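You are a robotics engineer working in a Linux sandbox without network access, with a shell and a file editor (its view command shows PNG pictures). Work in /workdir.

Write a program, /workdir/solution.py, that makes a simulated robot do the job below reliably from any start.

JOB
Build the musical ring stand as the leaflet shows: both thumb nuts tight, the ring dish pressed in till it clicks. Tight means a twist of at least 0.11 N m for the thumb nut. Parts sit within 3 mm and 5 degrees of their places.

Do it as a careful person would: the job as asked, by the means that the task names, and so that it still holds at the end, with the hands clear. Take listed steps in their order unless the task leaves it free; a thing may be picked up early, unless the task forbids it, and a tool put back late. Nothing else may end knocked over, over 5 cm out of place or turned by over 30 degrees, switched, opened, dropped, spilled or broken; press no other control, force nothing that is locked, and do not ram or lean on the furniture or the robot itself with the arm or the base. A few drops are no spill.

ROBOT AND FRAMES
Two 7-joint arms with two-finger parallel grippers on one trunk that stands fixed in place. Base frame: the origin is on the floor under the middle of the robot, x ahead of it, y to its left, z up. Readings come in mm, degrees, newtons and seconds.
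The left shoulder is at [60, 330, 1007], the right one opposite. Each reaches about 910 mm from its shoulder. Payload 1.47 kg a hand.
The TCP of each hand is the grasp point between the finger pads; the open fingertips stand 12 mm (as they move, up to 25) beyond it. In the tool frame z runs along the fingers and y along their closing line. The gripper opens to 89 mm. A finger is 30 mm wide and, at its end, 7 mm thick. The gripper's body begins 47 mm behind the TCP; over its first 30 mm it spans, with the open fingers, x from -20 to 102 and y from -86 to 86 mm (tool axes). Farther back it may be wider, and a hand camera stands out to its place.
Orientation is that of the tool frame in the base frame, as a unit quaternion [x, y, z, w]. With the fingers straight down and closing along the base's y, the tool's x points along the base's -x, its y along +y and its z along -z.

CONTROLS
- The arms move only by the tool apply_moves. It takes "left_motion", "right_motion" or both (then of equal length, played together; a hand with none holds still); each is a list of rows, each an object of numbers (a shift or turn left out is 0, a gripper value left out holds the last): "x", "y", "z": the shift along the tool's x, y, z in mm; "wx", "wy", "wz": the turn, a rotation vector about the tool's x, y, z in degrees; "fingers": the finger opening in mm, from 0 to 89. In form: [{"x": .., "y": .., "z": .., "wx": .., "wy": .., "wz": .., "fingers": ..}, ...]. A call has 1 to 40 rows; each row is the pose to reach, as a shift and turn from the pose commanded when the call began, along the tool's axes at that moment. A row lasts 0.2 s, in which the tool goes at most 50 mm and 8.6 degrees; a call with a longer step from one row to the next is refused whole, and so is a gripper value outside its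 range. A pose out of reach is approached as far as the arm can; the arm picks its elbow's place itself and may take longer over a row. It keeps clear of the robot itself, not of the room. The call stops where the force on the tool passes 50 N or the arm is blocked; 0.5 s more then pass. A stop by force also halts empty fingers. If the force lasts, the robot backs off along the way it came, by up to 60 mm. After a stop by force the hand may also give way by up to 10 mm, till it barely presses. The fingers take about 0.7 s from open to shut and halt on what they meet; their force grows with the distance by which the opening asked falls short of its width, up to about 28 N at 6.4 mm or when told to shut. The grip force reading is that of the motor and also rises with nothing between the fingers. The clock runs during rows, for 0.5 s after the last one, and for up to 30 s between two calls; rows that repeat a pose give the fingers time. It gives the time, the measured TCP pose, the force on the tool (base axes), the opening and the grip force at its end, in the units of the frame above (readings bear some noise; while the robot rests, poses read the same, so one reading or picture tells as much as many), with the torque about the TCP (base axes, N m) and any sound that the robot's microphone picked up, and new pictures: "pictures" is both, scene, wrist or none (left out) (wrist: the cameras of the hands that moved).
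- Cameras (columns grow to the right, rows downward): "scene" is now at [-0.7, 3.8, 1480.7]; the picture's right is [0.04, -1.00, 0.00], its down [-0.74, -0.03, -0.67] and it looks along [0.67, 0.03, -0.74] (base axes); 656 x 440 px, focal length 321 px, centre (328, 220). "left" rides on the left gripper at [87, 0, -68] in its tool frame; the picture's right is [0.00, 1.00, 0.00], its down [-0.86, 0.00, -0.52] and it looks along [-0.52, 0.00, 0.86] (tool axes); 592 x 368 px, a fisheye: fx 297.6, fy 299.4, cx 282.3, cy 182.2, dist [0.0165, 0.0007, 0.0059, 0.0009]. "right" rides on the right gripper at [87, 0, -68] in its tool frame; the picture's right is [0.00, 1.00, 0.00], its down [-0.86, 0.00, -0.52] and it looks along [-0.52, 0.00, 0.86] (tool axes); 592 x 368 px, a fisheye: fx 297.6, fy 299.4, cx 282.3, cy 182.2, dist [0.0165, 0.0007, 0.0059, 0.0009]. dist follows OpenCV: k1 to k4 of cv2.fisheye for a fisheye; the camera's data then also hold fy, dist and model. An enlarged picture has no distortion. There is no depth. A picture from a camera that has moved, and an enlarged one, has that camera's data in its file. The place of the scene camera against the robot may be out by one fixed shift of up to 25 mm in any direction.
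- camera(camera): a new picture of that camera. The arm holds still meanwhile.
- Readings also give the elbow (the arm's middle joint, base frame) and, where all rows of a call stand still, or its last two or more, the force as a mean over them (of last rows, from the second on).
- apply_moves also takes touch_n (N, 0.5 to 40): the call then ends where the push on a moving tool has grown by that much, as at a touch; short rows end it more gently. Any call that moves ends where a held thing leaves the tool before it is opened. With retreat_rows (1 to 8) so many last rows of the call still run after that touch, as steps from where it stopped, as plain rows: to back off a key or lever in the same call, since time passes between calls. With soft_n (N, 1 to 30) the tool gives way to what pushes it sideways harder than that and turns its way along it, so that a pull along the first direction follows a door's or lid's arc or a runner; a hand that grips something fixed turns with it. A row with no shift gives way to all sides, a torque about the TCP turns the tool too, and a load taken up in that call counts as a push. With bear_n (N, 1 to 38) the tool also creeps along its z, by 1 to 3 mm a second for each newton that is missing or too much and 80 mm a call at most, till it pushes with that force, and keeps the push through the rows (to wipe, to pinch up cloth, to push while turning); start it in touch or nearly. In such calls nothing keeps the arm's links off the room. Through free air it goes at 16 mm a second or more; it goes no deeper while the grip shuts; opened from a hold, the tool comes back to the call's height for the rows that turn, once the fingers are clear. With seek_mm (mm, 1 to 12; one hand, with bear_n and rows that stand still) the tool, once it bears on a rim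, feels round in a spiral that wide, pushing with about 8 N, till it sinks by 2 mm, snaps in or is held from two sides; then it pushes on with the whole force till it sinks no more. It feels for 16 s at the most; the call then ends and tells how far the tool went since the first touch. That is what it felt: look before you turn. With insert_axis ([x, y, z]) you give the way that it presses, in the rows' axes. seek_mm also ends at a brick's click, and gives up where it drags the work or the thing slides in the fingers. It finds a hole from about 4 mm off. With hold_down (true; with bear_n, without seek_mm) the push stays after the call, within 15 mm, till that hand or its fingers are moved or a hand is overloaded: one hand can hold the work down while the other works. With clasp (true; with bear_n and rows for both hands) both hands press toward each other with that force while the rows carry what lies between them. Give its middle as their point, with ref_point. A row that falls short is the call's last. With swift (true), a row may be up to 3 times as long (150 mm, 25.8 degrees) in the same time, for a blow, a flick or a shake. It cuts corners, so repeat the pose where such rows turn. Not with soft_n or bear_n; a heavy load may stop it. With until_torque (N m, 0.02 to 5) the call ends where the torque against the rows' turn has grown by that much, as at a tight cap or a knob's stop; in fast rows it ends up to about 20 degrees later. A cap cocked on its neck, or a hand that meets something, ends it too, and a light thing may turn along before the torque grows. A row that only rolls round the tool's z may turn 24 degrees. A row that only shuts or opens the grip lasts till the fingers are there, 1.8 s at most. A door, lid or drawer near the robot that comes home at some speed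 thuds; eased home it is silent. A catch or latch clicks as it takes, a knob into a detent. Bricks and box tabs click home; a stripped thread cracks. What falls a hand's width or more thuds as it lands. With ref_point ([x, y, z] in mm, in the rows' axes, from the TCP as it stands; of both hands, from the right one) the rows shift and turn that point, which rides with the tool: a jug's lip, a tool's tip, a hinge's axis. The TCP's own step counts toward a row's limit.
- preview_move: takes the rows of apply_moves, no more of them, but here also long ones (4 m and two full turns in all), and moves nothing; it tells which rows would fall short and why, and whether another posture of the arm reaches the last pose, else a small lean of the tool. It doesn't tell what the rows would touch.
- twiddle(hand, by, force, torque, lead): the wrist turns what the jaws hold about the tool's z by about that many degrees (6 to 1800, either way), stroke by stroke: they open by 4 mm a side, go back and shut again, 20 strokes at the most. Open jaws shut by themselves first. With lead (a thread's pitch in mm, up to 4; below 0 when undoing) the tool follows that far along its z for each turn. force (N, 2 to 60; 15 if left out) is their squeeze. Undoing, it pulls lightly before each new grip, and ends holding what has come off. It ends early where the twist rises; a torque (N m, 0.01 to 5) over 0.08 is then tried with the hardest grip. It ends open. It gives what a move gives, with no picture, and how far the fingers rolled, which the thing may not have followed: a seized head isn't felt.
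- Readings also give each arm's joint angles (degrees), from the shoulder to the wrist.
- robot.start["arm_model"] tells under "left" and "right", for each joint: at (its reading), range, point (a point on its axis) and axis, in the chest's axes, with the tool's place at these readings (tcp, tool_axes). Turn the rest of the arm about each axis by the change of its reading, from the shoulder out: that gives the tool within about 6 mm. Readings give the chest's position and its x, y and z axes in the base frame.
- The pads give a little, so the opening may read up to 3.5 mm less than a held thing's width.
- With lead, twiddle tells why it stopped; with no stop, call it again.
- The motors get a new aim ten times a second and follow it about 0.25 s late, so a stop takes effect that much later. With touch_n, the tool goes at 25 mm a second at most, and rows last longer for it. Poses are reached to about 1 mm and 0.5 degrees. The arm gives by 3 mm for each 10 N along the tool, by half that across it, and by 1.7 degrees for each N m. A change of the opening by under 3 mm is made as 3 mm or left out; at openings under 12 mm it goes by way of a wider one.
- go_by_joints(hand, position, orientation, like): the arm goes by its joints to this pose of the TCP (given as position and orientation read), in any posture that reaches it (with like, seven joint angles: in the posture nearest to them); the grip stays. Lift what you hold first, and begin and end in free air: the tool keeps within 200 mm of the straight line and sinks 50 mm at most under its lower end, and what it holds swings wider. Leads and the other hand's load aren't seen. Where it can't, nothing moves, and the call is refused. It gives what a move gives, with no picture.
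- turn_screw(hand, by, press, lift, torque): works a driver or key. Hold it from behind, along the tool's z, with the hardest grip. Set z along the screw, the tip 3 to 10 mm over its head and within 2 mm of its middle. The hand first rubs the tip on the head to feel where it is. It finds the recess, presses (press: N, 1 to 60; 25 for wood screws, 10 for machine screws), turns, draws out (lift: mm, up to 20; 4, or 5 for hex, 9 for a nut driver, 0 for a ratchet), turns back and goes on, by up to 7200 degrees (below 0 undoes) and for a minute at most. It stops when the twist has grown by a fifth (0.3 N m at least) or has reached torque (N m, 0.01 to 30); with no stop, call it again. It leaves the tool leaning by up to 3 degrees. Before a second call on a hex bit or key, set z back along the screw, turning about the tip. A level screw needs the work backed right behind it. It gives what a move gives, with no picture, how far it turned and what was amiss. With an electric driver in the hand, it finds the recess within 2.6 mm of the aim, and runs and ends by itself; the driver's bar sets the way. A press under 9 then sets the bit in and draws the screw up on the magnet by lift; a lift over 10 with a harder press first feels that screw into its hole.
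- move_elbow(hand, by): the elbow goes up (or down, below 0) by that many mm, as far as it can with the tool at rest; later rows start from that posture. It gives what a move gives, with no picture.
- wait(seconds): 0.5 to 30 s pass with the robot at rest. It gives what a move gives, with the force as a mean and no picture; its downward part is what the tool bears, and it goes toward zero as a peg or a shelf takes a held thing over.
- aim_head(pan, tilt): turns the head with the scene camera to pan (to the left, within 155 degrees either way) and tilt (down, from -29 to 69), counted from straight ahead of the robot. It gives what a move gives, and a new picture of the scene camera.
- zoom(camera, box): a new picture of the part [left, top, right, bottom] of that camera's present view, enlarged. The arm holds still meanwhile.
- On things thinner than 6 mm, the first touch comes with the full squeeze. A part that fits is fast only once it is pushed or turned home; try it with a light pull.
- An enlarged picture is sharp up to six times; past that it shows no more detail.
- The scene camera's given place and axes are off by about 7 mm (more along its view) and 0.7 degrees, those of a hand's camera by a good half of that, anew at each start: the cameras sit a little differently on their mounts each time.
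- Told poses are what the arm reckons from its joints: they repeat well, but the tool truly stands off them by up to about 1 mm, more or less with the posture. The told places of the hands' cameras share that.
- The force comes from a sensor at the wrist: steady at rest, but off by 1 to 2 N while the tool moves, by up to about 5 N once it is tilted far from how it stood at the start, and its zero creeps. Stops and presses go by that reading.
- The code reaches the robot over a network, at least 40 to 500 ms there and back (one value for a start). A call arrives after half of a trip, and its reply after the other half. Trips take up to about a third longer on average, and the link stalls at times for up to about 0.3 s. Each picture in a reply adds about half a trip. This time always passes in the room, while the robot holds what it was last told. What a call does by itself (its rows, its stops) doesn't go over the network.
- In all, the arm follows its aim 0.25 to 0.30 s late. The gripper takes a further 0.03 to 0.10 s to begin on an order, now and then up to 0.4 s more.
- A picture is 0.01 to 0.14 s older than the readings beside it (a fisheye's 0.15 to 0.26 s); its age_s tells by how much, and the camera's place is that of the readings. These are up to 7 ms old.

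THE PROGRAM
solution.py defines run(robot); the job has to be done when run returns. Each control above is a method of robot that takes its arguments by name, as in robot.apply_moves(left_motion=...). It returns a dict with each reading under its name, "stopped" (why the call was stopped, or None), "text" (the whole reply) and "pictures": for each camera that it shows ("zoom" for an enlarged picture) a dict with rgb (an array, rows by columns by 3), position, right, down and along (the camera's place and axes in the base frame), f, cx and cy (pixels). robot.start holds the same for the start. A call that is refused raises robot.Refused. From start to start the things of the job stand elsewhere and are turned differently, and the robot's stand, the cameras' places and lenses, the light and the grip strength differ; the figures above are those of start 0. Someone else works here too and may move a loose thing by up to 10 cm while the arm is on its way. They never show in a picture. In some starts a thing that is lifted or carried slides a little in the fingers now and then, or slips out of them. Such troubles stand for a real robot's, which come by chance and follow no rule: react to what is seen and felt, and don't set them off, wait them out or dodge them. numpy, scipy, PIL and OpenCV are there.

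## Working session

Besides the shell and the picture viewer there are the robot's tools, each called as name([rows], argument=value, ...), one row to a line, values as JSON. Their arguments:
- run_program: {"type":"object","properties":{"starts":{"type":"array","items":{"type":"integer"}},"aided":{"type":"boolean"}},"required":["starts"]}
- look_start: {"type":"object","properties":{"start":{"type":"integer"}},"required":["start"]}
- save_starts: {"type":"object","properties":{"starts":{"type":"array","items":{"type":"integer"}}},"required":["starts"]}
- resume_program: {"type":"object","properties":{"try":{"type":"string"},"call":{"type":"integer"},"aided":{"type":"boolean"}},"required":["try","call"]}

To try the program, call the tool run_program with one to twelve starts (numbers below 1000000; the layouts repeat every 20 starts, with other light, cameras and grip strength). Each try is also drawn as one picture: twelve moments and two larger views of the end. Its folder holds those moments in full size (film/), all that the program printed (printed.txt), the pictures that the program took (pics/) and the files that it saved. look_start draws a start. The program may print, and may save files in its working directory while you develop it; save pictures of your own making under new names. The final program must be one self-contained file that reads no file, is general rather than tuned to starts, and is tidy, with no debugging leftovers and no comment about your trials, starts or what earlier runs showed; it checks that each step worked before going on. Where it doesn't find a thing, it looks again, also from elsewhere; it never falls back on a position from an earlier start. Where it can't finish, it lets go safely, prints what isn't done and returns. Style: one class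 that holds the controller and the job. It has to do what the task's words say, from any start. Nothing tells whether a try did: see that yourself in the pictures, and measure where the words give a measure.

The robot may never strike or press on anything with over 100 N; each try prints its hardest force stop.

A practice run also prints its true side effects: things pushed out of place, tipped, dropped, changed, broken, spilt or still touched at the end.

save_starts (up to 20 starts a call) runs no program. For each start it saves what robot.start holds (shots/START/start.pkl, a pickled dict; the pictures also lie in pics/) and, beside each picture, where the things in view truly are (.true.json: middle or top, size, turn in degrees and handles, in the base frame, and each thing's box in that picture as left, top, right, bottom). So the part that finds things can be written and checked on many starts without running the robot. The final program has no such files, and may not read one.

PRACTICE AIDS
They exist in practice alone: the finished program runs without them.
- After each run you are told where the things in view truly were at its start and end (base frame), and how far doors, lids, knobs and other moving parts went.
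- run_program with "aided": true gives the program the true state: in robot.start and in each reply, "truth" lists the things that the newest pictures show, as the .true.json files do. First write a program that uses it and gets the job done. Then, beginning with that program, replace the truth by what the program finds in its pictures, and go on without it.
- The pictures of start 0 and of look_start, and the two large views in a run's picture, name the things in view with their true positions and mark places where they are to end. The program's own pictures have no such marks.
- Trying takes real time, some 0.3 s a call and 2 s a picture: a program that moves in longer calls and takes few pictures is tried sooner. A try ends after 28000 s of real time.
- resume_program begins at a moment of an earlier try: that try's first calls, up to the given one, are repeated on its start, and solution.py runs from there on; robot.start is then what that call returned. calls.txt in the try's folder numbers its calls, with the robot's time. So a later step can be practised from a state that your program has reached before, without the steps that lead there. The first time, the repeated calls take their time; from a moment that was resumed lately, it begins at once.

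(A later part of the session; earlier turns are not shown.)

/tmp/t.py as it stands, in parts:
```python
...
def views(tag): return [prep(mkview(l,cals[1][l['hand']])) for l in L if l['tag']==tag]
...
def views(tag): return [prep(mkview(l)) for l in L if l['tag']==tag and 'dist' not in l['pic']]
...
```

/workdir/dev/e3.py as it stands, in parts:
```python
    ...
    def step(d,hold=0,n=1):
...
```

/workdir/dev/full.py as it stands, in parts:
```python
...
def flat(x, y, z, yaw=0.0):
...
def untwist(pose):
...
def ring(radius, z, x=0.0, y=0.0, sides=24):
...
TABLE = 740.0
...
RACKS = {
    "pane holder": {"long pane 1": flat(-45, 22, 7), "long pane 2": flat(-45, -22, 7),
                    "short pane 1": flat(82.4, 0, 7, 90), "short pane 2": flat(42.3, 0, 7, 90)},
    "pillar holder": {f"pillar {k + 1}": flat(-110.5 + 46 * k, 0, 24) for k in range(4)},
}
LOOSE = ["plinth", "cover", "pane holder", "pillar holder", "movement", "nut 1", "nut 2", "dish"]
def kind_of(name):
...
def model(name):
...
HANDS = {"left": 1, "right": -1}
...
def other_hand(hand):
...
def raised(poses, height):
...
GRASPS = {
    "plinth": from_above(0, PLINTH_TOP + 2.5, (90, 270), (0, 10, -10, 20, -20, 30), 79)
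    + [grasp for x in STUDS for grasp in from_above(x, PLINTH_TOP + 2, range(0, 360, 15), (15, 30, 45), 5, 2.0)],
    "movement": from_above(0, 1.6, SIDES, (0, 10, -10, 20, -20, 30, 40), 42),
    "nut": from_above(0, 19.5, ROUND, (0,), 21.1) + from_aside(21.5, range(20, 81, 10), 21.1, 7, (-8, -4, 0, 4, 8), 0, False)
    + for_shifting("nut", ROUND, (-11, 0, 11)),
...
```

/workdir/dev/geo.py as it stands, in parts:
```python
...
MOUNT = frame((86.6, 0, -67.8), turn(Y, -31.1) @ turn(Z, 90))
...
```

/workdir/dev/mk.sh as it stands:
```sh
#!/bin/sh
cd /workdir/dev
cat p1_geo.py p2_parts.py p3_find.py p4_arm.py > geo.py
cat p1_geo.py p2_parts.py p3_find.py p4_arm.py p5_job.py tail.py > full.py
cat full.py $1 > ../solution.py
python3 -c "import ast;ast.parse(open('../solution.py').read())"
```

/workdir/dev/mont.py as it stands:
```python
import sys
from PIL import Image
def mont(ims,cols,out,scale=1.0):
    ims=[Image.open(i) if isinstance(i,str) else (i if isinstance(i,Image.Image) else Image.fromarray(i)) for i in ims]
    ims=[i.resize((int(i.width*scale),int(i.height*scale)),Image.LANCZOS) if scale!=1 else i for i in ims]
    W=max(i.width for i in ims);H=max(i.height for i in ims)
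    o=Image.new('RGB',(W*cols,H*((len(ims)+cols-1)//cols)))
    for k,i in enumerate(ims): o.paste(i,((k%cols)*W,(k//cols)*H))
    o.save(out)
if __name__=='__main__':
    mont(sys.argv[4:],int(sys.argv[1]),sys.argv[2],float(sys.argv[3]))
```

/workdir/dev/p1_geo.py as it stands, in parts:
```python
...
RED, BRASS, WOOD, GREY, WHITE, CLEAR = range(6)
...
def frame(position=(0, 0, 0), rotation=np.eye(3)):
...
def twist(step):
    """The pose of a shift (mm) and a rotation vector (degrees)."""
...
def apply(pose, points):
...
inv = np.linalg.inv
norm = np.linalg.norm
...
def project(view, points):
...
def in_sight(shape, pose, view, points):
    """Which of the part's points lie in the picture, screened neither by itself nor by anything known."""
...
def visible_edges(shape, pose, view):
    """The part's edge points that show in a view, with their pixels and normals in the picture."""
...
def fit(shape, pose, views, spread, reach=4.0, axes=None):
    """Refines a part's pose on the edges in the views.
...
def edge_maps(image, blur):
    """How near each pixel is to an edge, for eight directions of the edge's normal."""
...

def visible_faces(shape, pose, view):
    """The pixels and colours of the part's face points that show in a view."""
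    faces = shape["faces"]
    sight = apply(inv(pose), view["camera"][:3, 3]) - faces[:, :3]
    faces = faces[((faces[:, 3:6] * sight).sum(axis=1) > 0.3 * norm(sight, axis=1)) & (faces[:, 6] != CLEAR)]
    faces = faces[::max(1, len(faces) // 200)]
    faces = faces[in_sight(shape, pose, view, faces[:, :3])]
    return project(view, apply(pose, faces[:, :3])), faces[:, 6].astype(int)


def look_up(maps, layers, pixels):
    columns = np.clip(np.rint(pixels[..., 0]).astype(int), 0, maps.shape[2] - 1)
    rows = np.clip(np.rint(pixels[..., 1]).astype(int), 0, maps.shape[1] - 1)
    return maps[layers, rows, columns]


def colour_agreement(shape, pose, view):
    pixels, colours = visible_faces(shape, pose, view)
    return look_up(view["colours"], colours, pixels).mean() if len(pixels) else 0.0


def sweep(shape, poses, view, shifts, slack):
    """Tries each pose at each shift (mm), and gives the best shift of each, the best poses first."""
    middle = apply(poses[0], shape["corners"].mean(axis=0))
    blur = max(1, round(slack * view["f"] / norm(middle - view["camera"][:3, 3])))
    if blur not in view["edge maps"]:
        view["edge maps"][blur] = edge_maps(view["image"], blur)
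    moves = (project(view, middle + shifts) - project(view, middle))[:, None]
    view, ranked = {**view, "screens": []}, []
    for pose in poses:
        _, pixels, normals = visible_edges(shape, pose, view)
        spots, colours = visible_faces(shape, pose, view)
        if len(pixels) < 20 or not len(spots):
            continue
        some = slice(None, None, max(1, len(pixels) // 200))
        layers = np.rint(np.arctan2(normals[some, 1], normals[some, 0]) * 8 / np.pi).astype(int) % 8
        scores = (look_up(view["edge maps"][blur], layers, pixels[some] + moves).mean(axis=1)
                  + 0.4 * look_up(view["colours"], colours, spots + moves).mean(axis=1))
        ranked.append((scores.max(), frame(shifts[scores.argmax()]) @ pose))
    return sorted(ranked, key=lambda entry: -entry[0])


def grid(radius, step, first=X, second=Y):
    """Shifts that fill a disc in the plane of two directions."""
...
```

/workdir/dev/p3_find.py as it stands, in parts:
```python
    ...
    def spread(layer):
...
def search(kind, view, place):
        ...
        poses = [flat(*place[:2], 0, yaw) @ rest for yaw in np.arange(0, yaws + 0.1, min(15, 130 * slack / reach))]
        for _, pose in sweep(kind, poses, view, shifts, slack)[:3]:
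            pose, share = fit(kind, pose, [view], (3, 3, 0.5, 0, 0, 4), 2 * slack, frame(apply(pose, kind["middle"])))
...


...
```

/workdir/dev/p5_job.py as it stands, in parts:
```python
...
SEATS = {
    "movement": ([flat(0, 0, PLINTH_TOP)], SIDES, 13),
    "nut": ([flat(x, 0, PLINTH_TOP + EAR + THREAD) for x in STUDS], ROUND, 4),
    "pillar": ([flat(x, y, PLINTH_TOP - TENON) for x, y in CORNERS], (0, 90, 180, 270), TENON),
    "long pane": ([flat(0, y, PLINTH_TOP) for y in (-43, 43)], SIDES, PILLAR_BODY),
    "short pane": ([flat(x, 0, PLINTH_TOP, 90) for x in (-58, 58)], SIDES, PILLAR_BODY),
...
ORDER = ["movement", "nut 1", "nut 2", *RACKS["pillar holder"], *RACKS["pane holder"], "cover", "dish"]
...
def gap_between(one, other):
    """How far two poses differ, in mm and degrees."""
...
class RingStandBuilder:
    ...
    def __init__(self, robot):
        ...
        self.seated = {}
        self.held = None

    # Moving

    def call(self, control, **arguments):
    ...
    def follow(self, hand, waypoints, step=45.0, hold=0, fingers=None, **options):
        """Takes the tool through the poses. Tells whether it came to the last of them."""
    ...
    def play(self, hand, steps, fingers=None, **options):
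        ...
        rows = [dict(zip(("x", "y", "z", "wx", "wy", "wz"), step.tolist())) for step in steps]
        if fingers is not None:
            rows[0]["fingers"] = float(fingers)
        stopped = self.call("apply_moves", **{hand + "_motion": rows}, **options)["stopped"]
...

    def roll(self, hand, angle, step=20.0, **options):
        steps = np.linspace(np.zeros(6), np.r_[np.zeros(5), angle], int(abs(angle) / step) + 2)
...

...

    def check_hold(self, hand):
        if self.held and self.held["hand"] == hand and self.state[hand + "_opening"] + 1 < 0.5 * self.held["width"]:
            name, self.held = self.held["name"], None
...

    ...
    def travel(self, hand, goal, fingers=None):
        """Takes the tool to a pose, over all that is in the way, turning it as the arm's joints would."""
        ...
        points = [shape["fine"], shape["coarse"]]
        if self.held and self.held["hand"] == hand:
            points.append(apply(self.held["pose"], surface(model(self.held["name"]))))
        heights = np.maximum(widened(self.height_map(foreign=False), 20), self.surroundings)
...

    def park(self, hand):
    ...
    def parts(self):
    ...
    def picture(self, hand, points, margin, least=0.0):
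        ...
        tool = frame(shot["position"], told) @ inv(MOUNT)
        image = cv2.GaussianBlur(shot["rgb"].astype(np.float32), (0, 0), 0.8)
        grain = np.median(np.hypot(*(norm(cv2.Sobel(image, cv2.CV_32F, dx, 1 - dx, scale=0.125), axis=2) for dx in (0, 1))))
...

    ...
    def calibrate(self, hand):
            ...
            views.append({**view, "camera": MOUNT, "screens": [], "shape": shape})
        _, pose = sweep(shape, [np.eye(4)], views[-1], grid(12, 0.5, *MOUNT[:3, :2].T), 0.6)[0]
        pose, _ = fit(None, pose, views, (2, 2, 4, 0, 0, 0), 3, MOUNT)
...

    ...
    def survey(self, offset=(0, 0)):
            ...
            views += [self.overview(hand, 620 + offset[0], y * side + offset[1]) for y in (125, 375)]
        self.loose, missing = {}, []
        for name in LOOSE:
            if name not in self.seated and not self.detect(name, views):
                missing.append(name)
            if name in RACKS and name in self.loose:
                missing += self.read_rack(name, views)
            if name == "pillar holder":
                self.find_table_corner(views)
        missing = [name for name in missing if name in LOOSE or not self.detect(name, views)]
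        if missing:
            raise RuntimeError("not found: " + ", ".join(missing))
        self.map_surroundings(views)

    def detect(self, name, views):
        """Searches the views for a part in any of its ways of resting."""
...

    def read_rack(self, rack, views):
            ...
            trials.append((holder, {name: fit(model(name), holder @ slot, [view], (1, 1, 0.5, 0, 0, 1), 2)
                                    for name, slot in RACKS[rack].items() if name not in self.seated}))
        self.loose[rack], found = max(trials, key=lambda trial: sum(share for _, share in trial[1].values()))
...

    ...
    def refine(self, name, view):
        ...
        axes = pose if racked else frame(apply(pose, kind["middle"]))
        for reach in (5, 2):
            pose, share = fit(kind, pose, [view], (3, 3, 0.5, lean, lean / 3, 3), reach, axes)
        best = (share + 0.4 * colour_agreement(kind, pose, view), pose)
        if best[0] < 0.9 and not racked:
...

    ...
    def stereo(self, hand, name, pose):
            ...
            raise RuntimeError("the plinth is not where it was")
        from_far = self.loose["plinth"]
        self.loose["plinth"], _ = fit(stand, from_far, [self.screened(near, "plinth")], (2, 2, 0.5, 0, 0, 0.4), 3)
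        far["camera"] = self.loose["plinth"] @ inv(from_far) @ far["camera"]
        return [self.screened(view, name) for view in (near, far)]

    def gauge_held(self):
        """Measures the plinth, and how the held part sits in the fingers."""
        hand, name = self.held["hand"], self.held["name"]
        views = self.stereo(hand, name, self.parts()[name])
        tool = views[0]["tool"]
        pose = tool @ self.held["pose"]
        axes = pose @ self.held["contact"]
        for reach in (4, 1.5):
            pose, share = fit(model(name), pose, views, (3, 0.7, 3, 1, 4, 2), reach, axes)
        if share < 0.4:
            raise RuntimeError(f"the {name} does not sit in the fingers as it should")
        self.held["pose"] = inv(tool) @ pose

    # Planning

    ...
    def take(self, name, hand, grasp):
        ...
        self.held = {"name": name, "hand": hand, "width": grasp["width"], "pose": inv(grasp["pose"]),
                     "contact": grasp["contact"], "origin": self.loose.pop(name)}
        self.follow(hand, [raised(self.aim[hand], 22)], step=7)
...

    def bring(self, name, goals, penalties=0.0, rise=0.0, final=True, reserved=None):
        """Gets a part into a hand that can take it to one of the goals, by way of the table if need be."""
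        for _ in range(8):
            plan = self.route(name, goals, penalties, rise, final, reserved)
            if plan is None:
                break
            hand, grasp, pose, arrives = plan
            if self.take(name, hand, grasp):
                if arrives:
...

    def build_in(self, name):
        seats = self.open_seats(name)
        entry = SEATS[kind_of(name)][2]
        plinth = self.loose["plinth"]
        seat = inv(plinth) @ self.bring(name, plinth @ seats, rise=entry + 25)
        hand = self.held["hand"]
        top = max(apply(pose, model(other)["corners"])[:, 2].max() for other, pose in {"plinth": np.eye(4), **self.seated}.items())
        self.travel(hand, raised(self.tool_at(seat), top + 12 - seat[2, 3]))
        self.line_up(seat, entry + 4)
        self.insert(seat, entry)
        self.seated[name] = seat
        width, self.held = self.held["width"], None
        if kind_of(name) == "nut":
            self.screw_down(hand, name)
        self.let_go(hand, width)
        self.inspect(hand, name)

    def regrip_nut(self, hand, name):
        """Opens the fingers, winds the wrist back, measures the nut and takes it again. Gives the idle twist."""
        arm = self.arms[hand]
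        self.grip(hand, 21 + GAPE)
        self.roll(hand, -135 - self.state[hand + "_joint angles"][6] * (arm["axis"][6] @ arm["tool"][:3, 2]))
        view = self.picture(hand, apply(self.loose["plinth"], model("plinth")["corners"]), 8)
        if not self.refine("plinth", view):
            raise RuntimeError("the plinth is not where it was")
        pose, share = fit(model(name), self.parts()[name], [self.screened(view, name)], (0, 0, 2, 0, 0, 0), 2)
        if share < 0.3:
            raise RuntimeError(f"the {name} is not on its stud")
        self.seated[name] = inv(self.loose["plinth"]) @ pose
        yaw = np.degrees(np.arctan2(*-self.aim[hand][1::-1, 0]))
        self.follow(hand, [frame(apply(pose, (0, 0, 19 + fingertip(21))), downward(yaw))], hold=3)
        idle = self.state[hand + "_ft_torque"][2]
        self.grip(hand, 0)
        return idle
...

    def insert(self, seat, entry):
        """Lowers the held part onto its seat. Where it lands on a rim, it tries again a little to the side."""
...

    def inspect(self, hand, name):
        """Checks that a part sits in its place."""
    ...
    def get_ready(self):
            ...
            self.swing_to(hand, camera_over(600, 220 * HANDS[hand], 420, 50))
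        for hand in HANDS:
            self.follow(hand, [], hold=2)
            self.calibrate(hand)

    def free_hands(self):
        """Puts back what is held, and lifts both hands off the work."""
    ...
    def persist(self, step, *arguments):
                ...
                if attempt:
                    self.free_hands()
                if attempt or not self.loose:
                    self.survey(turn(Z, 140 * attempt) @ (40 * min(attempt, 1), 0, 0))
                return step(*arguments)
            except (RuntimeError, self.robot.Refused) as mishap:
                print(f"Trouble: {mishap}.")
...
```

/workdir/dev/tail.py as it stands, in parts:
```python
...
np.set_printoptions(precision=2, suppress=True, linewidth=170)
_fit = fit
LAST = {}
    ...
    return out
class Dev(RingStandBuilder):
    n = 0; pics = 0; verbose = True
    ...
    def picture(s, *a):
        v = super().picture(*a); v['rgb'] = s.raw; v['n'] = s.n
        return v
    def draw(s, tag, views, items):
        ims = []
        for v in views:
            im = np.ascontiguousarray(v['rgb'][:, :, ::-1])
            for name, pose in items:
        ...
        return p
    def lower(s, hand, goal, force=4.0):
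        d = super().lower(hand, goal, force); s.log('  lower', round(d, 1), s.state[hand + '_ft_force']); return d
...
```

View /tmp/m.png

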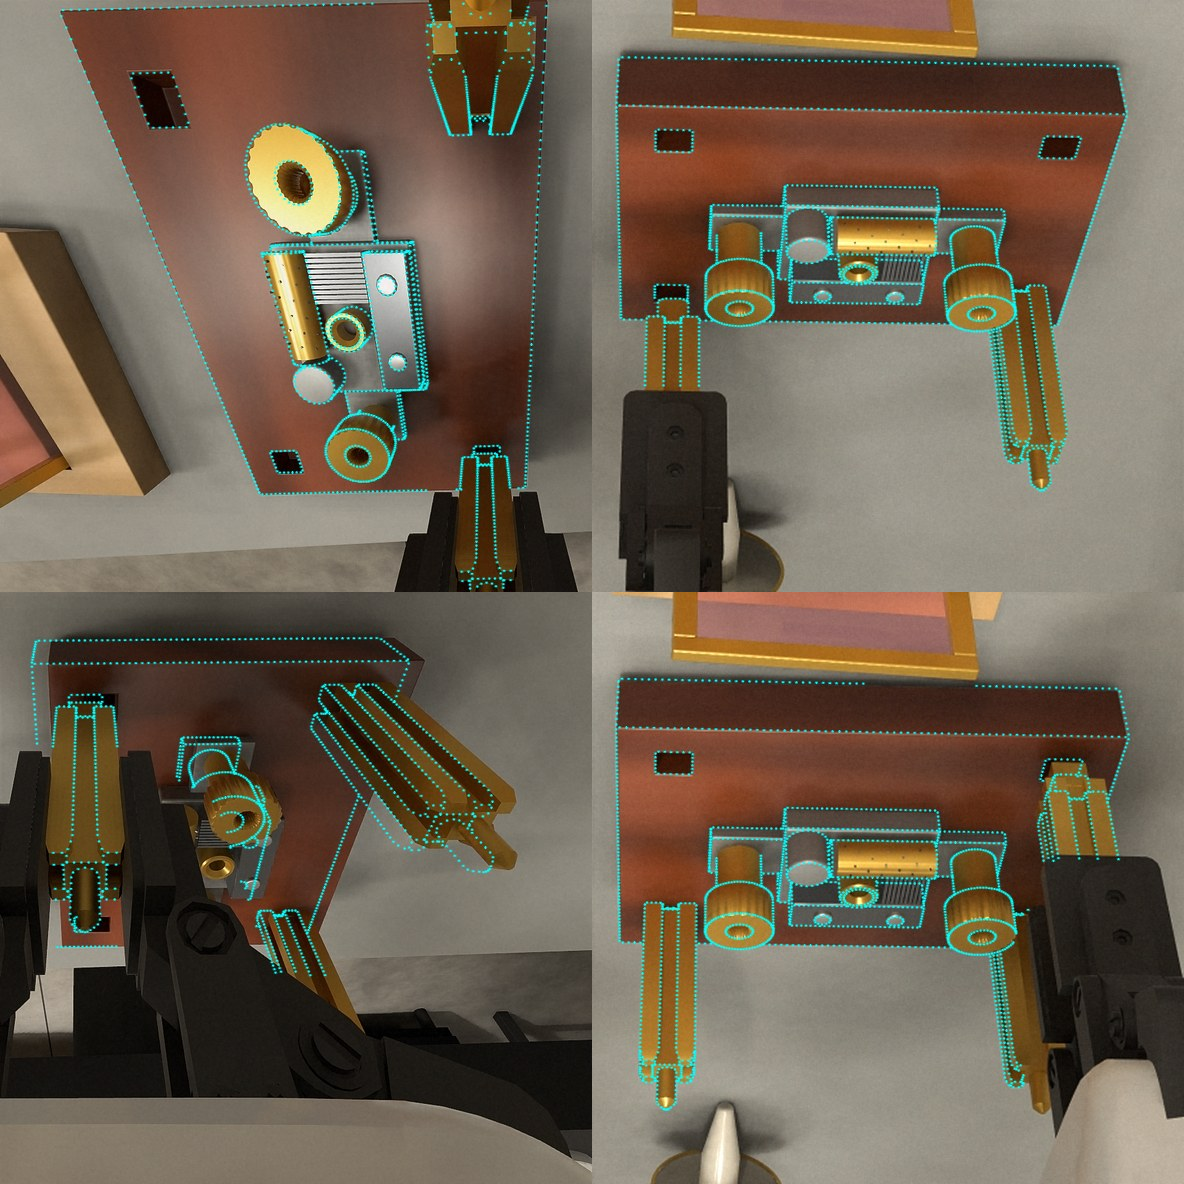

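```bash
cd /workdir && grep -h "gauge\|lower" runs/021_start1/printed.txt | sed 's/inhand.*aim-cam/aim-cam/' | cut -c1-150 | head -40; grep -n "passed\|self.aim\[hand\] = " runs/021_start1/solution.py | head; sed -n 320,332p runs/022_start2/calls.txt | cut -c1-250
```

```text
[368 684s]   gauge pillar 1 share 0.84 plinth 0.77 [0.06 0.86 1.6  0.  ] aim-cam [ 0.65  0.44 -0.57  0.05  0.08 -0.05]
[371 687s]   gauge pillar 1 share 0.75 plinth 0.55 [-0.63  2.38  0.27  0.08] aim-cam [ 1.09  0.26 -0.37 -0.03  0.25 -0.04]
[374 692s]   lower 11.5 [0.1, -0.3, 0.3]
[377 695s]   lower 11.2 [0.2, -0.2, 0.1]
[380 699s]   lower 9.7 [-0.3, -0.8, 0.7]
[384 704s]   lower 1.3 [0.6, -1.2, 0.9]
[401 729s]   gauge pillar 2 share 0.83 plinth 0.93 [0.35 0.17 1.06 0.02] aim-cam [ 0.49  0.44 -0.3   0.07 -0.04 -0.26]
[404 732s]   gauge pillar 2 share 0.76 plinth 0.84 [ 0.66  0.15  1.6  -0.01] aim-cam [ 0.1   0.36 -0.66  0.19 -0.06  0.04]
[408 738s]   lower -0.6 [-1.0, -1.5, 4.5]
[425 764s]   gauge pillar 3 share 0.79 plinth 0.87 [-0.06  0.06  1.15  0.21] aim-cam [-0.05 -0.05 -0.31  0.02 -0.09 -0.17]
[428 766s]   gauge pillar 3 share 0.81 plinth 0.77 [ 0.36 -0.55  1.56  0.02] aim-cam [ 0.25 -0.18 -0.5   0.23 -0.24  0.32]
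[432 773s]   lower -0.5 [-0.4, -0.9, 3.5]
[448 796s]   gauge pillar 4 share 0.80 plinth 0.96 [ 0.28 -0.14  1.17 -0.14] aim-cam [ 0.47 -0.54 -0.47  0.08 -0.31  0.07]
[451 799s]   gauge pillar 4 share 0.82 plinth 0.95 [ 0.66 -0.72  1.82 -0.08] aim-cam [-0.04 -0.07 -0.49 -0.01 -0.15  0.13]
[455 806s]   lower -0.5 [-1.0, -1.4, 4.2]
[473 839s]   gauge long pane 1 share 0.68 plinth 0.93 [-0.24 -1.18 -0.3   0.16] aim-cam [-1.1   0.44 -0.38 -0.03 -0.06  0.44]
[476 841s]   gauge long pane 1 share 0.75 plinth 0.94 [-0.33 -1.99 -0.22  0.15] aim-cam [-1.16  0.81 -0.32 -0.22 -0.25  0.38]
[480 850s]   lower 1.1 [0.0, -0.3, 0.9]
[496 873s]   gauge long pane 2 share 0.72 plinth 0.94 [-0.21 -1.74 -0.11  0.23] aim-cam [ 0.24  1.16  0.96  0.13 -0.18 -0.21]
[499 876s]   gauge long pane 2 share 0.71 plinth 0.97 [-0.08 -1.52 -0.16  0.24] aim-cam [-0.36  0.75  0.81 -0.02 -0.23 -0.01]
[503 884s]   lower 1.5 [-0.2, -0.1, 0.9]
[519 906s]   gauge short pane 1 share 0.86 plinth 0.75 [-0.91 -1.43  0.06 -0.14] aim-cam [-0.29 -0.46  0.39  0.09  0.03  0.24]
[522 908s]   gauge short pane 1 share 0.89 plinth 0.64 [-0.65 -1.43  0.1  -0.1 ] aim-cam [-0.41 -0.34  0.21 -0.14  0.17 -0.16]
[526 917s]   lower -0.1 [-1.5, 0.0, 4.9]
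[543 942s]   gauge short pane 2 share 0.77 plinth 0.76 [-0.72 -1.25  0.03  0.26] aim-cam [-0.32  0.01  0.79 -0.02  0.14  0.28]
[546 945s]   gauge short pane 2 share 0.71 plinth 0.80 [-0.53 -1.18  0.16  0.02] aim-cam [-1.23 -0.67  1.04 -0.27 -0.01  0.22]
[549 949s]   lower 55.2 [0.0, -0.5, 0.1]
[553 957s]   lower 1.7 [-0.3, -0.4, 0.6]
753:        self.aim[hand] = goal if arrived else self.tool(hand)
775:        self.aim[hand] = pose if gap_between(pose, self.tool(hand))[0] < 4 else self.tool(hand)
320 618.8 s zoom
321 621.1 s apply_moves
322 621.3 s zoom
323 621.6 s zoom
324 623.7 s apply_moves
325 625.0 s apply_moves
326 626.7 s apply_moves
327 627.6 s apply_moves
328 629.0 s apply_moves
329 630.4 s apply_moves
330 632.3 s apply_moves
331 633.8 s apply_moves
332 635.4 s apply_moves
```

```bash
cd /workdir && python3 - <<'EOF'
import re
p='dev/p1_geo.py'; s=open(p).read()
a=s.index('def visible_faces('); b=s.index('def grid(')
s=s[:a]+'''def visible_faces(shape, pose, view):
    """The places and colours of the part's face points that show in a view."""
    faces = shape["faces"]
    sight = apply(inv(pose), view["camera"][:3, 3]) - faces[:, :3]
    faces = faces[((faces[:, 3:6] * sight).sum(axis=1) > 0.3 * norm(sight, axis=1)) & (faces[:, 6] != CLEAR)]
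    faces = faces[::max(1, len(faces) // 200)]
    faces = faces[in_sight(shape, pose, view, faces[:, :3])]
    return apply(pose, faces[:, :3]), faces[:, 6].astype(int)


def look_up(maps, layers, pixels):
    columns = np.clip(np.rint(pixels[..., 0]).astype(int), 0, maps.shape[2] - 1)
    rows = np.clip(np.rint(pixels[..., 1]).astype(int), 0, maps.shape[1] - 1)
    return maps[layers, rows, columns]


def colour_agreement(shape, pose, view, shifts=np.zeros(3)):
    """How well a view's colours suit a part, for each of the shifts."""
    spots, colours = visible_faces(shape, pose, view)
    return look_up(view["colours"], colours, project(view, spots + shifts[..., None, :])).sum(axis=-1) / max(1, len(spots))


def edge_agreement(shape, pose, view, shifts, slack):
    """How well a view's edges suit a part to within the slack (mm), for each of the shifts."""
    blur = max(1, round(slack * view["f"] / norm(apply(pose, shape["corners"].mean(axis=0)) - view["camera"][:3, 3])))
    if blur not in view["edge maps"]:
        view["edge maps"][blur] = edge_maps(view["image"], blur)
    points, _, normals = visible_edges(shape, pose, view)
    some = slice(None, None, max(1, len(points) // 200))
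    layers = np.rint(np.arctan2(normals[some, 1], normals[some, 0]) * 8 / np.pi).astype(int) % 8
    pixels = project(view, apply(pose, points[some]) + shifts[:, None])
    return look_up(view["edge maps"][blur], layers, pixels).sum(axis=1) / max(20, len(layers))


def sweep(shape, poses, views, shifts, slack):
    """Tries each pose at each shift (mm), and gives each at its best shift, the best first."""
    ranked = []
    for pose in poses:
        scores = sum(edge_agreement(shape, pose, view, shifts, slack) + 0.4 * colour_agreement(shape, pose, view, shifts)
                     for view in views)
        ranked.append((-scores.max(), frame(shifts[scores.argmax()]) @ pose))
    return [pose for _, pose in sorted(ranked, key=lambda entry: entry[0])]


def locate(shape, pose, views, spread, axes):
    """Like fit, for a part that may be out by up to three times the spread."""
    counts = np.where(np.array(spread) >= 2, np.round(3 * np.array(spread) / (0.8, 0.8, 0.8, 3, 3, 3)), 0)
    lines = [np.linspace(-3 * size, 3 * size, int(2 * count + 1)) if count else [0] for size, count in zip(spread, counts)]
    shifts = np.array(list(itertools.product(*lines[:3]))) @ axes[:3, :3].T
    poses = [axes @ twist(np.r_[0, 0, 0, turns]) @ inv(axes) @ pose for turns in itertools.product(*lines[3:])]
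    fits = [fit(shape, start, views, spread, 2.5, start @ inv(pose) @ axes)
            for start in (pose, sweep(shape, poses, views, shifts, 0.8)[0])]
    return fits[0] if fits[0][1] > fits[1][1] - 0.02 else fits[1]


'''+s[b:]
open(p,'w').write(s)

p='dev/p3_find.py'; s=open(p).read()
s=s.replace('for _, pose in sweep(kind, poses, view, shifts, slack)[:3]:','for pose in sweep(kind, poses, [{**view, "screens": []}], shifts, slack)[:3]:')
open(p,'w').write(s)

p='dev/p5_job.py'; s=open(p).read()
s=s.replace('''        _, pose = sweep(shape, [np.eye(4)], views[-1], grid(12, 0.5, *MOUNT[:3, :2].T), 0.6)[0]''','''        pose = sweep(shape, [np.eye(4)], views[-1:], grid(12, 0.5, *MOUNT[:3, :2].T), 0.6)[0]''')
open(p,'w').write(s)
EOF
cat dev/devv.py | head -90; ls runs/022_start2/pics | head; ls runs/022_start2/pics | wc -l; cat runs/022_start2/pics/$(ls runs/022_start2/pics | grep json | tail -1)
```

```text
from geo import *
import pickle,json,glob
from mont import mont
np.set_printoptions(precision=2,suppress=True,linewidth=160)
def mkview(l,corr=np.eye(4)):
    p=l['pic']; h=l['hand']
    cam=frame(p['position'],Rotation.from_matrix(np.array([p['right'],p['down'],p['along']]).T).as_matrix())
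    tool=frame(l['st'][h+'_position'],Rotation.from_quat(l['st'][h+'_orientation']).as_matrix())
    rgb=p['rgb'].astype(np.float32)
    w=l['st'][h+'_opening']; tip=25.3-54.5+np.sqrt(54.5**2-(w/2-9.5)**2)
    fing=build_shape([(box(-15,15,s*w/2,s*(w/2+7),tip-45,tip),0) for s in (1,-1)]+[(box(-15,15,s*w/2,s*(w/2+15),tip-60,tip-11),0) for s in (1,-1)],spacing=50)
    return dict(told=cam,camera=cam@corr,f=p['f'],centre=np.array([p['cx'],p['cy']])-0.5,image=cv2.GaussianBlur(rgb,(0,0),0.8),rgb=p['rgb'],screens=[(fing,tool,4.0)],tool=tool,hand=h,w=w)
def overlay(view,items,scale=2,crop=None):
    im=cv2.resize(view['rgb'],None,fx=scale,fy=scale,interpolation=cv2.INTER_CUBIC); allp=[]
    for shape,pose in items:
        _,px,_=visible_edges(shape,pose,view); allp.append(px)
        for u,v in (px+0.5)*scale-0.5: cv2.circle(im,(int(u*16),int(v*16)),12,(0,255,255),-1,cv2.LINE_AA,4)
    if crop:
        px=np.vstack(allp); a=np.maximum(0,(px.min(0)-crop)*scale).astype(int); b=((px.max(0)+crop)*scale).astype(int)
        im=im[a[1]:b[1],a[0]:b[0]]
    return im
def truth(s):
    seen={}
    for c in ('scene','left','right'):
        for t in json.load(open(f'/workdir/shots/{s%20}/pics/000_{c}.true.json'))['things']: seen[(t['name'],tuple(t['centre']))]=t
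    return list(seen.values())
def tr(s,name): return [t for t in truth(s) if t['name']==name]
def dimfit(make,dims,pose,views,spread,rounds=5,reach=2.5,fixed=(),pernoise=0.4,cal=None):
    """fit dims + pose + per-view shifts (+ per hand calibration)"""
    from scipy.spatial import cKDTree
    keys=[k for k in dims if k not in fixed]; d0=np.array([dims[k] for k in keys],float); nd=len(keys)
    hands=sorted({v['hand'] for v in views}) if cal is not None else []
    x=np.zeros(nd+6+3*len(views)+6*len(hands)); spread=np.array(spread,float); cache={}
    def unpack(x):
        key=tuple(x[:nd])
        if key not in cache: cache[key]=make({**dims,**dict(zip(keys,d0+x[:nd]))})
        vs=[]
        for i,v in enumerate(views):
            c=v['camera']
            if hands: j=nd+6+3*len(views)+6*hands.index(v['hand']); c=v['told']@twist(x[j:j+6]*[4,4,4,.4,.4,.4])
            vs.append({**v,'camera':frame(x[nd+6+3*i:nd+9+3*i]*pernoise)@c})
        return cache[key],pose@twist(x[nd:nd+6]*spread),vs
    for r in range(rounds):
        sh,P,vs=unpack(x); obs=[]
        for v in vs:
            pts,px,n=visible_edges(sh,P,v); span=max(2,reach*(0.55**r)*v['f']/norm(P[:3,3]-v['camera'][:3,3]))
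            g,s=match_edges(v,px,n,span); ok=s>4
            obs.append((pts[ok],px[ok]+g[ok,None]*n[ok],n[ok],span))
        memo={}
        def res(x):
            sh2,P2,vs=unpack(x); out=[]
            for i,(v,(pts,px,n,span)) in enumerate(zip(vs,obs)):
                k=(id(sh2),i)
                if k not in memo:
                    if sh2 is sh: memo[k]=pts
                    else:
                        e0=sh['edges'][cKDTree(sh['edges'][:,:3]).query(pts)[1]]; e=sh2['edges']
                        f=lambda e:np.c_[e[:,:3],3*np.abs(e[:,3:6]),3*(e[:,6:9]+e[:,9:12])]
                        e=e[cKDTree(f(e)).query(f(e0))[1]]
                        memo[k]=e[:,:3]+e[:,3:6]*((pts-e[:,:3])*e[:,3:6]).sum(1)[:,None]
                out.append(((project(v,apply(P2,memo[k]))-px)*n).sum(1)/(0.3*span))
            return np.r_[np.concatenate(out),x[nd:]*2,x[:nd]*0.3]
        for it in range(3):
            r0=res(x); J=np.stack([(res(x+0.02*e)-r0)/0.02 for e in np.eye(len(x))],1)
            m=len(r0)-len(x); st=np.zeros(len(x))
            for k in range(6):
                w=np.ones(len(r0)); w[:m]=1/(1+(r0+J@st)[:m]**2)
                st=-np.linalg.solve((J.T*w)@J,(J.T*w)@r0)
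            x=x+st
    sh,P,vs=unpack(x)
    info=dict(med=np.median(np.abs(res(x)[:m]))*0.6,shifts=x[nd+6:nd+6+3*len(views)].reshape(-1,3)*pernoise,cal={h:x[nd+6+3*len(views)+6*j:][:6]*[4,4,4,.4,.4,.4] for j,h in enumerate(hands)})
    return {**dims,**dict(zip(keys,(d0+x[:nd]).round(2).tolist()))},sh,P,vs,info
NOM=frame((87,0,-68),turn(Y,-31.2)@turn(Z,90))
def plate(x0,x1,y0,y1,z0,z1,r):
    a=np.radians(np.linspace(0,90,6)); pts=[]
    for y in (y0,y1):
        pts+=[(x1-r+r*np.cos(t),y,z1-r+r*np.sin(t)) for t in a]+[(x1,y,z0)]
        pts+=[(x0+r-r*np.cos(t),y,z1-r+r*np.sin(t)) for t in a]+[(x0,y,z0)]
    return np.array(pts)
def tipz(w): return 25.3-54.5+np.sqrt(54.5**2-(w/2-9.5)**2)
def prep(v,white=None):
    if white is None:
        px=v['image'].reshape(-1,3); px=px[(px[:,1]>70)&((px[:,0]-px[:,2])/(px[:,0]+1)<0.3)]; white=np.median(px,0)
    v['colours']=colour_maps(v['image'],white.astype(np.float32)); v['edge maps']={}; v['white']=white
    return v
000_left.json
000_left.png
000_right.json
000_right.png
000_scene.json
000_scene.png
006_zoom.json
006_zoom.png
008_zoom.json
008_zoom.png
222
{"position": [601.6, -336.5, 1232.4], "right": [0.0004, -1.0, 0.0077], "down": [-0.9983, 0.0, 0.0581], "along": [-0.0582, -0.0078, -0.9983], "f": 468.2, "cx": 294.1, "cy": 354.1, "age_s": 0.172}
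```

```bash
cd /workdir && python3 - <<'EOF'
p='dev/p5_job.py'; s=open(p).read()
def rep(a,b,cnt=1):
    global s
    assert a in s, a
    s=s.replace(a,b) if cnt==0 else s.replace(a,b,cnt)
def between(a,b,new):
    global s
    i=s.index(a); j=s.index(b,i); s=s[:i]+new+s[j:]
between('        if fingers is not None:\n            rows[0]','    def roll(','''        if fingers is not None and not self.holds(hand):
            rows[0]["fingers"] = float(fingers)
        stopped = self.call("apply_moves", **{hand + "_motion": rows}, **options)["stopped"]
        goal = self.aim[hand] @ twist(steps[-1])
        shift, swing = gap_between(goal, self.tool(hand))
        arrived = not stopped and shift < 12 and swing < 4
        self.aim[hand] = goal if arrived else self.tool(hand)
        self.check_hold(hand)
        return arrived

    def correct_aim(self, hand, tool):
        """Draws the tracked command toward where the resting tool is, allowing for the arm's coarse steps."""
        error, coarseness = untwist(inv(self.aim[hand]) @ tool), np.repeat((0.5, 0.25), 3)
        self.aim[hand] = self.aim[hand] @ twist(error - np.clip(error, -coarseness, coarseness) / 2)

''')
rep('''    def check_hold(self, hand):
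        if self.held and self.held["hand"] == hand and self''','''    def holds(self, hand):
        return bool(self.held) and self.held["hand"] == hand

    def check_hold(self, hand):
        if self.holds(hand) and self''')
rep('''        if self.held and self.held["hand"] == hand:
            points.append''','''        if self.holds(hand):
            points.append''')
rep('''        image = cv2.GaussianBlur(shot["rgb"]''','''        self.correct_aim(hand, tool)
        image = cv2.GaussianBlur(shot["rgb"]''')
between('        self.loose, missing = {}, []','    def detect(','''        self.loose, missing = {}, []
        for name in LOOSE:
            if name not in self.parts() and name not in self.seated and not self.detect(name, views):
                missing.append(name)
            if name in RACKS and name in self.loose:
                missing += self.read_rack(name, views)
            if name == "pillar holder":
                self.find_table_corner(views)
        missing = [name for name in missing if name in LOOSE or not self.detect(name, views)]
        if missing:
            raise RuntimeError("not found: " + ", ".join(missing))
        self.map_surroundings(views)

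''')
rep('''for name, slot in RACKS[rack].items() if name not in self.seated}))''','''for name, slot in RACKS[rack].items() if name not in self.parts()}))''')
between('        for reach in (5, 2):\n            pose, share = fit(kind, pose, [view], (3, 3, 0.5, lean','        best = (share','''        pose, share = locate(kind, pose, [view], (3, 3, 0.5, lean, lean / 3, 3), axes)
''')
between('        from_far = self.loose["plinth"]','    # Planning','''        from_far = self.loose["plinth"]
        from_near, share = locate(stand, from_far, [self.screened(near, "plinth")], (2, 2, 0.5, 0, 0, 0.4), from_far)
        if share > 0.5:
            self.loose["plinth"] = from_near
            far["camera"] = from_near @ inv(from_far) @ far["camera"]
        return [self.screened(view, name) for view in (near, far)]

    def gauge_held(self):
        """Measures the plinth, and how the held part sits in the fingers."""
        hand, name = self.held["hand"], self.held["name"]
        views = self.stereo(hand, name, self.parts()[name])
        tool = views[0]["tool"]
        pose = tool @ self.held["pose"]
        pose, share = locate(model(name), pose, views, (3, 0.7, 3, 1, 4, 1.9), pose @ self.held["contact"])
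        if share < 0.4:
            raise RuntimeError(f"the {name} does not sit in the fingers as it should")
        self.held["pose"] = inv(tool) @ pose

''')
rep('''"contact": grasp["contact"], "origin": self.loose.pop(name)}''','''"contact": grasp["contact"], "origin": self.loose.pop(name), "grasp": grasp}''')
rep('''        """Gets a part into a hand that can take it to one of the goals, by way of the table if need be."""
''','''        """Gets a part into a hand that can take it to one of the goals, by way of the table if need be."""
        if self.held and self.held["name"] == name and self.held["grasp"]["final"] >= final:
            costs = self.rate(name, goals, [self.held["grasp"]], rise)[:, 0, list(HANDS).index(self.held["hand"])]
            if np.isfinite(costs).any():
                return goals[costs.argmin()]
        self.put_back()
''')
rep('''    def bring(self,''','''    def put_back(self):
        if self.held:
            self.set_down(self.held["origin"])

    def bring(self,''')
between('    def build_in(','    def regrip_nut(','''    def build_in(self, name):
        """Puts a part in its place, makes it fast if it is a nut or the dish, and checks how it sits."""
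        if name not in self.seated:
            self.seated[name], self.worker = self.put_in(name), self.held["hand"]
            if name == "dish":
                self.press_home(self.worker)
            if kind_of(name) != "nut":
                self.let_go(self.worker, self.held["width"])
            self.held = None
        if kind_of(name) == "nut":
            self.screw_down(self.worker, name)
            self.let_go(self.worker, 21)
        self.inspect(self.worker, name)

    def put_in(self, name):
        """Takes a part to a seat and lowers it into that, a little to the side after each landing on a rim."""
        entry, plinth = SEATS[kind_of(name)][2], self.loose["plinth"]
        seat = inv(plinth) @ self.bring(name, plinth @ self.open_seats(name), rise=entry + 25)
        hand = self.held["hand"]
        self.park(other_hand(hand))
        self.travel(hand, raised(self.tool_at(seat), self.looks_of("plinth")["corners"][:, 2].max() + 12 - seat[2, 3]))
        for x, y in ((0, 0), (0, 0), (1, 1), (-1, -1), (1, -1), (-1, 1)):
            self.line_up(seat @ flat(x, y, 0), entry + 4)
            goal = self.tool_at(seat @ flat(x, y, 0))
            if self.lower(hand, goal, 8) < np.clip(entry / 2, 2.3, 6):
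                return seat
            self.follow(hand, [raised(self.aim[hand], goal[2, 3] + entry + 4 - self.aim[hand][2, 3])], step=10, hold=2)
        raise RuntimeError(f"the {name} does not go in")

    def press_home(self, hand):
        self.follow(hand, [raised(self.aim[hand], -14)], step=1.5, touch_n=30)

''')
between('    def insert(','    def inspect(','')
rep('''        self.held = None

    # Moving''','''        self.held = None
        self.worker = "right"

    # Moving''')
between('    def free_hands(','        for hand in HANDS:\n            self.follow(hand, [raised(self.aim[hand], max(0, TABLE + 200','''    def lift_hands(self):
''')
rep('''                    self.free_hands()
''','''                    self.lift_hands()
''')
rep('''                return step(*arguments)
''','''                if attempt % 3 == 2:
                    self.put_back()
                return step(*arguments)
''')
open(p,'w').write(s)

p='dev/tail.py'; s=open(p).read()
between('_fit = fit','class Dev','''_fit, _locate = fit, locate
LAST = {}
def fit(shape, pose, views, spread, reach=4.0, axes=None):
    out = _fit(shape, pose, views, spread, reach, axes)
    LAST['fit'] = (shape, out[0], views, out[1], pose)
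    return out
def locate(shape, pose, views, spread, axes):
    out = _locate(shape, pose, views, spread, axes)
    LAST['fit'] = (shape, out[0], views, out[1], pose)
    return out
''')
rep('''        v = super().picture(*a); v['rgb'] = s.raw; v['n'] = s.n
''','''        v = super().picture(*a); v['rgb'] = s.raw; v['n'] = s.n
        if not hasattr(s, 'offline'):
            d = {k: getattr(s, k) for k in ('aim', 'mounts', 'whites', 'loose', 'seated', 'held', 'table_corner')}
            d['state'] = {k: x for k, x in s.state.items() if k.endswith(('opening', 'position', 'orientation', 'angles'))}
            with open('snaps.pkl', 'ab') as f: pickle.dump((s.n, a[0], d), f)
''')
rep('''    def lower(s,''','''    def press_home(s, hand):
        s.save('prepress'); z = s.tool(hand)[2, 3]; super().press_home(hand); s.log('  pressed', round(s.tool(hand)[2, 3] - z, 1), s.state['text'][:600])
    def put_in(s, name):
        if name in ('cover', 'dish'): s.save('pre' + name)
        return super().put_in(name)
    def lower(s,''')
open(p,'w').write(s)
EOF
cat > dev/x1.py <<'EOF'
def run(robot):
    b=Dev(robot)
    try:
        b.get_ready(); b.persist(b.place_plinth); b.save('plinth')
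        for n in ORDER: b.persist(b.build_in,n); b.save(n)
        b.lift_hands(); print('DONE')
    except Exception: traceback.print_exc(file=sys.stdout)
EOF
cat > dev/off.py <<'EOF'
"""offline replay of vision: b=load(run,n) ; v=view(b,run,n)"""
from full import *
import json,glob
from PIL import Image
from mont import mont
class Fake:
    Refused=KeyError
    def __init__(s,run): s.run=run; s.queue=[]
    def zoom(s,camera,box):
        n=s.queue.pop(0); p=json.load(open(f'{s.run}/pics/{n:03d}_zoom.json')); p['rgb']=np.array(Image.open(f'{s.run}/pics/{n:03d}_zoom.png').convert('RGB'))
        return {'pictures':{'zoom':p}}
def snaps(run):
    out={}
    with open(run+'/snaps.pkl','rb') as f:
        while True:
            try: n,h,d=pickle.load(f); out[n]=(h,d)
            except EOFError: return out
def R(run): return run if '/' in run else glob.glob(f'/workdir/runs/{run}*')[0]
def load(run,n,queue=()):
    run=R(run); saves=sorted(glob.glob(run+'/s0*.pkl')); early=[f for f in saves if int(f.split('/')[-1][1:5])<=n] or saves[:1]
    b=Dev.load(Fake(run),early[-1]); b.offline=True
    if os.path.exists(run+'/snaps.pkl'):
        d=snaps(run)[n][1]; st=d.pop('state'); b.__dict__.update(d); b.state.update(st)
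    b.robot.queue=list(queue) or [n]; b.n=n-1
    os.makedirs('/tmp/off',exist_ok=True); os.chdir('/tmp/off')
    return b
def view(run,n):
    b=load(run,n); h=snaps(R(run))[n][0]
    return b,b.picture(h,ring(10,TABLE,600,0),0)
EOF
sh dev/mk.sh x1.py; cd dev; cat > /tmp/t.py <<'EOF'
import sys; sys.path.insert(0,'/workdir/dev')
from off import *
b=load('022',388,[388,389]); b.worker='right'
j=[json.load(open(f'/workdir/runs/022_start2/pics/{n}_zoom.json')) for n in (388,389)]
for h,p in zip(('left','right'),j):
    b.aim[h]=frame(p['position'],Rotation.from_matrix(np.transpose([p['right'],p['down'],p['along']])).as_matrix())@inv(MOUNT)
g=GRASPS['pillar'][0]
b.loose.pop('pillar 3'); b.state['right_opening']=16.5
b.held=dict(name='pillar 3',hand='right',width=17,pose=inv(g['pose']),contact=g['contact'])
t=time.time(); b.gauge_held(); print(time.time()-t)
EOF
python3 /tmp/t.py; ls /tmp/off
```

```text
Traceback (most recent call last):
  File "/tmp/t.py", line 4, in <module>
    j=[json.load(open(f'/workdir/runs/022_start2/pics/{n}_zoom.json')) for n in (388,389)]
                 ~~~~^^^^^^^^^^^^^^^^^^^^^^^^^^^^^^^^^^^^^^^^^^^^^^^^
FileNotFoundError: [Errno 2] No such file or directory: '/workdir/runs/022_start2/pics/388_zoom.json'
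```

```bash
cd /workdir; ls runs/022_start2/pics | grep png | tr '\n' ' ' | cut -c1-1500; grep zoom runs/022_start2/calls.txt | cut -d' ' -f1 | tr '\n' ' '
```

```text
000_left.png 000_right.png 000_scene.png 006_zoom.png 008_zoom.png 011_zoom.png 014_zoom.png 016_zoom.png 019_zoom.png 024_zoom.png 027_zoom.png 031_zoom.png 034_zoom.png 038_zoom.png 053_zoom.png 057_zoom.png 066_zoom.png 067_zoom.png 069_zoom.png 070_zoom.png 080_zoom.png 081_zoom.png 084_zoom.png 098_zoom.png 101_zoom.png 109_zoom.png 110_zoom.png 112_zoom.png 113_zoom.png 121_zoom.png 129_zoom.png 137_zoom.png 145_zoom.png 153_zoom.png 161_zoom.png 169_zoom.png 177_zoom.png 185_zoom.png 192_zoom.png 213_zoom.png 214_zoom.png 219_zoom.png 233_zoom.png 240_zoom.png 242_zoom.png 246_zoom.png 248_zoom.png 251_zoom.png 259_zoom.png 260_zoom.png 262_zoom.png 263_zoom.png 271_zoom.png 278_zoom.png 286_zoom.png 293_zoom.png 301_zoom.png 308_zoom.png 316_zoom.png 323_zoom.png 331_zoom.png 350_zoom.png 351_zoom.png 354_zoom.png 361_zoom.png 362_zoom.png 364_zoom.png 365_zoom.png 377_zoom.png 378_zoom.png 381_zoom.png 389_zoom.png 390_zoom.png 393_zoom.png 394_zoom.png 417_zoom.png 418_zoom.png 422_zoom.png 430_zoom.png 431_zoom.png 433_zoom.png 434_zoom.png 476_zoom.png 483_zoom.png 485_zoom.png 488_zoom.png 490_zoom.png 493_zoom.png 501_zoom.png 502_zoom.png 504_zoom.png 505_zoom.png 507_zoom.png 508_zoom.png 516_zoom.png 523_zoom.png 525_zoom.png 528_zoom.png 530_zoom.png 536_zoom.png 538_zoom.png 541_zoom.png 543_zoom.png 549_zoom.png 551_zoom.png 554_zoom.png 556_zoom.png 562_zoom.png 564_zoom.png 567_zoom.png 569_zoom.png 
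5 7 9 12 14 16 20 22 25 27 30 42 45 52 53 55 56 64 65 67 79 81 88 89 91 92 99 106 113 120 127 134 141 148 155 162 182 183 187 200 206 208 211 213 215 223 224 226 227 234 241 248 255 262 269 276 283 290 308 309 312 319 320 322 323 334 335 338 346 347 349 350 373 374 377 385 386 388 389 430 436 438 441 443 445 453 454 456 457 459 460 468 474 476 479 481 486 488 491 493 498 500 503 505 510 512 515 517 
```

```bash
cd /workdir; python3 - <<'EOF'
p='dev/off.py'; s=open(p).read()
s=s.replace('''n=s.queue.pop(0); p=json.load(open(f'{s.run}/pics/{n:03d}_zoom.json')); p['rgb']=np.array(Image.open(f'{s.run}/pics/{n:03d}_zoom.png').convert('RGB'))''','''f=pic(s.run,s.queue.pop(0)); p=json.load(open(f[:-3]+'json')); p['rgb']=np.array(Image.open(f).convert('RGB'))''')
s=s.replace('class Fake:','''def pic(run,n):
    run=R(run); calls=[int(l.split()[0]) for l in open(run+'/calls.txt') if l.split()[-1]=='zoom']
    pics=sorted(glob.glob(run+'/pics/*_zoom.png'),key=lambda f:int(f.split('/')[-1].split('_')[0]))
    return pics[calls.index(n)-len(calls)]
class Fake:''')
open(p,'w').write(s)
EOF
sed -i "s#json.load(open(f'/workdir/runs/022_start2/pics/{n}_zoom.json'))#json.load(open(pic('022',n)[:-3]+'json'))#" /tmp/t.py; python3 /tmp/t.py; ls /tmp/off; python3 dev/mont.py 1 /tmp/m.png 0.8 /tmp/off/o0389_gaugepillar3.jpg
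```

```text
[389 693s]   gauge pillar 3 share 0.88 plinth 0.80 [-2.09  2.65  0.27 -0.29] inhand [-0.89  0.05  1.25 -0.19  0.2  -0.1 ] aim-cam [0. 0. 0. 0. 0. 0.]
1.5033421516418457
o0389_gaugepillar3.jpg
```

View /tmp/m.png

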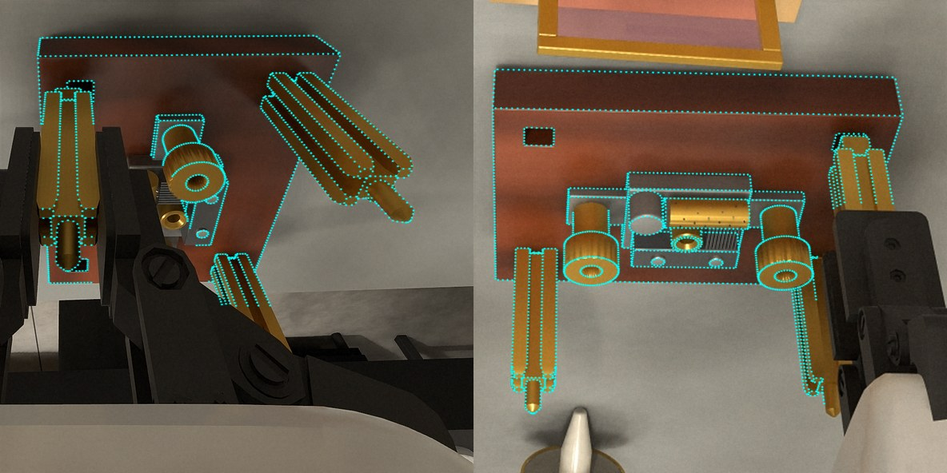

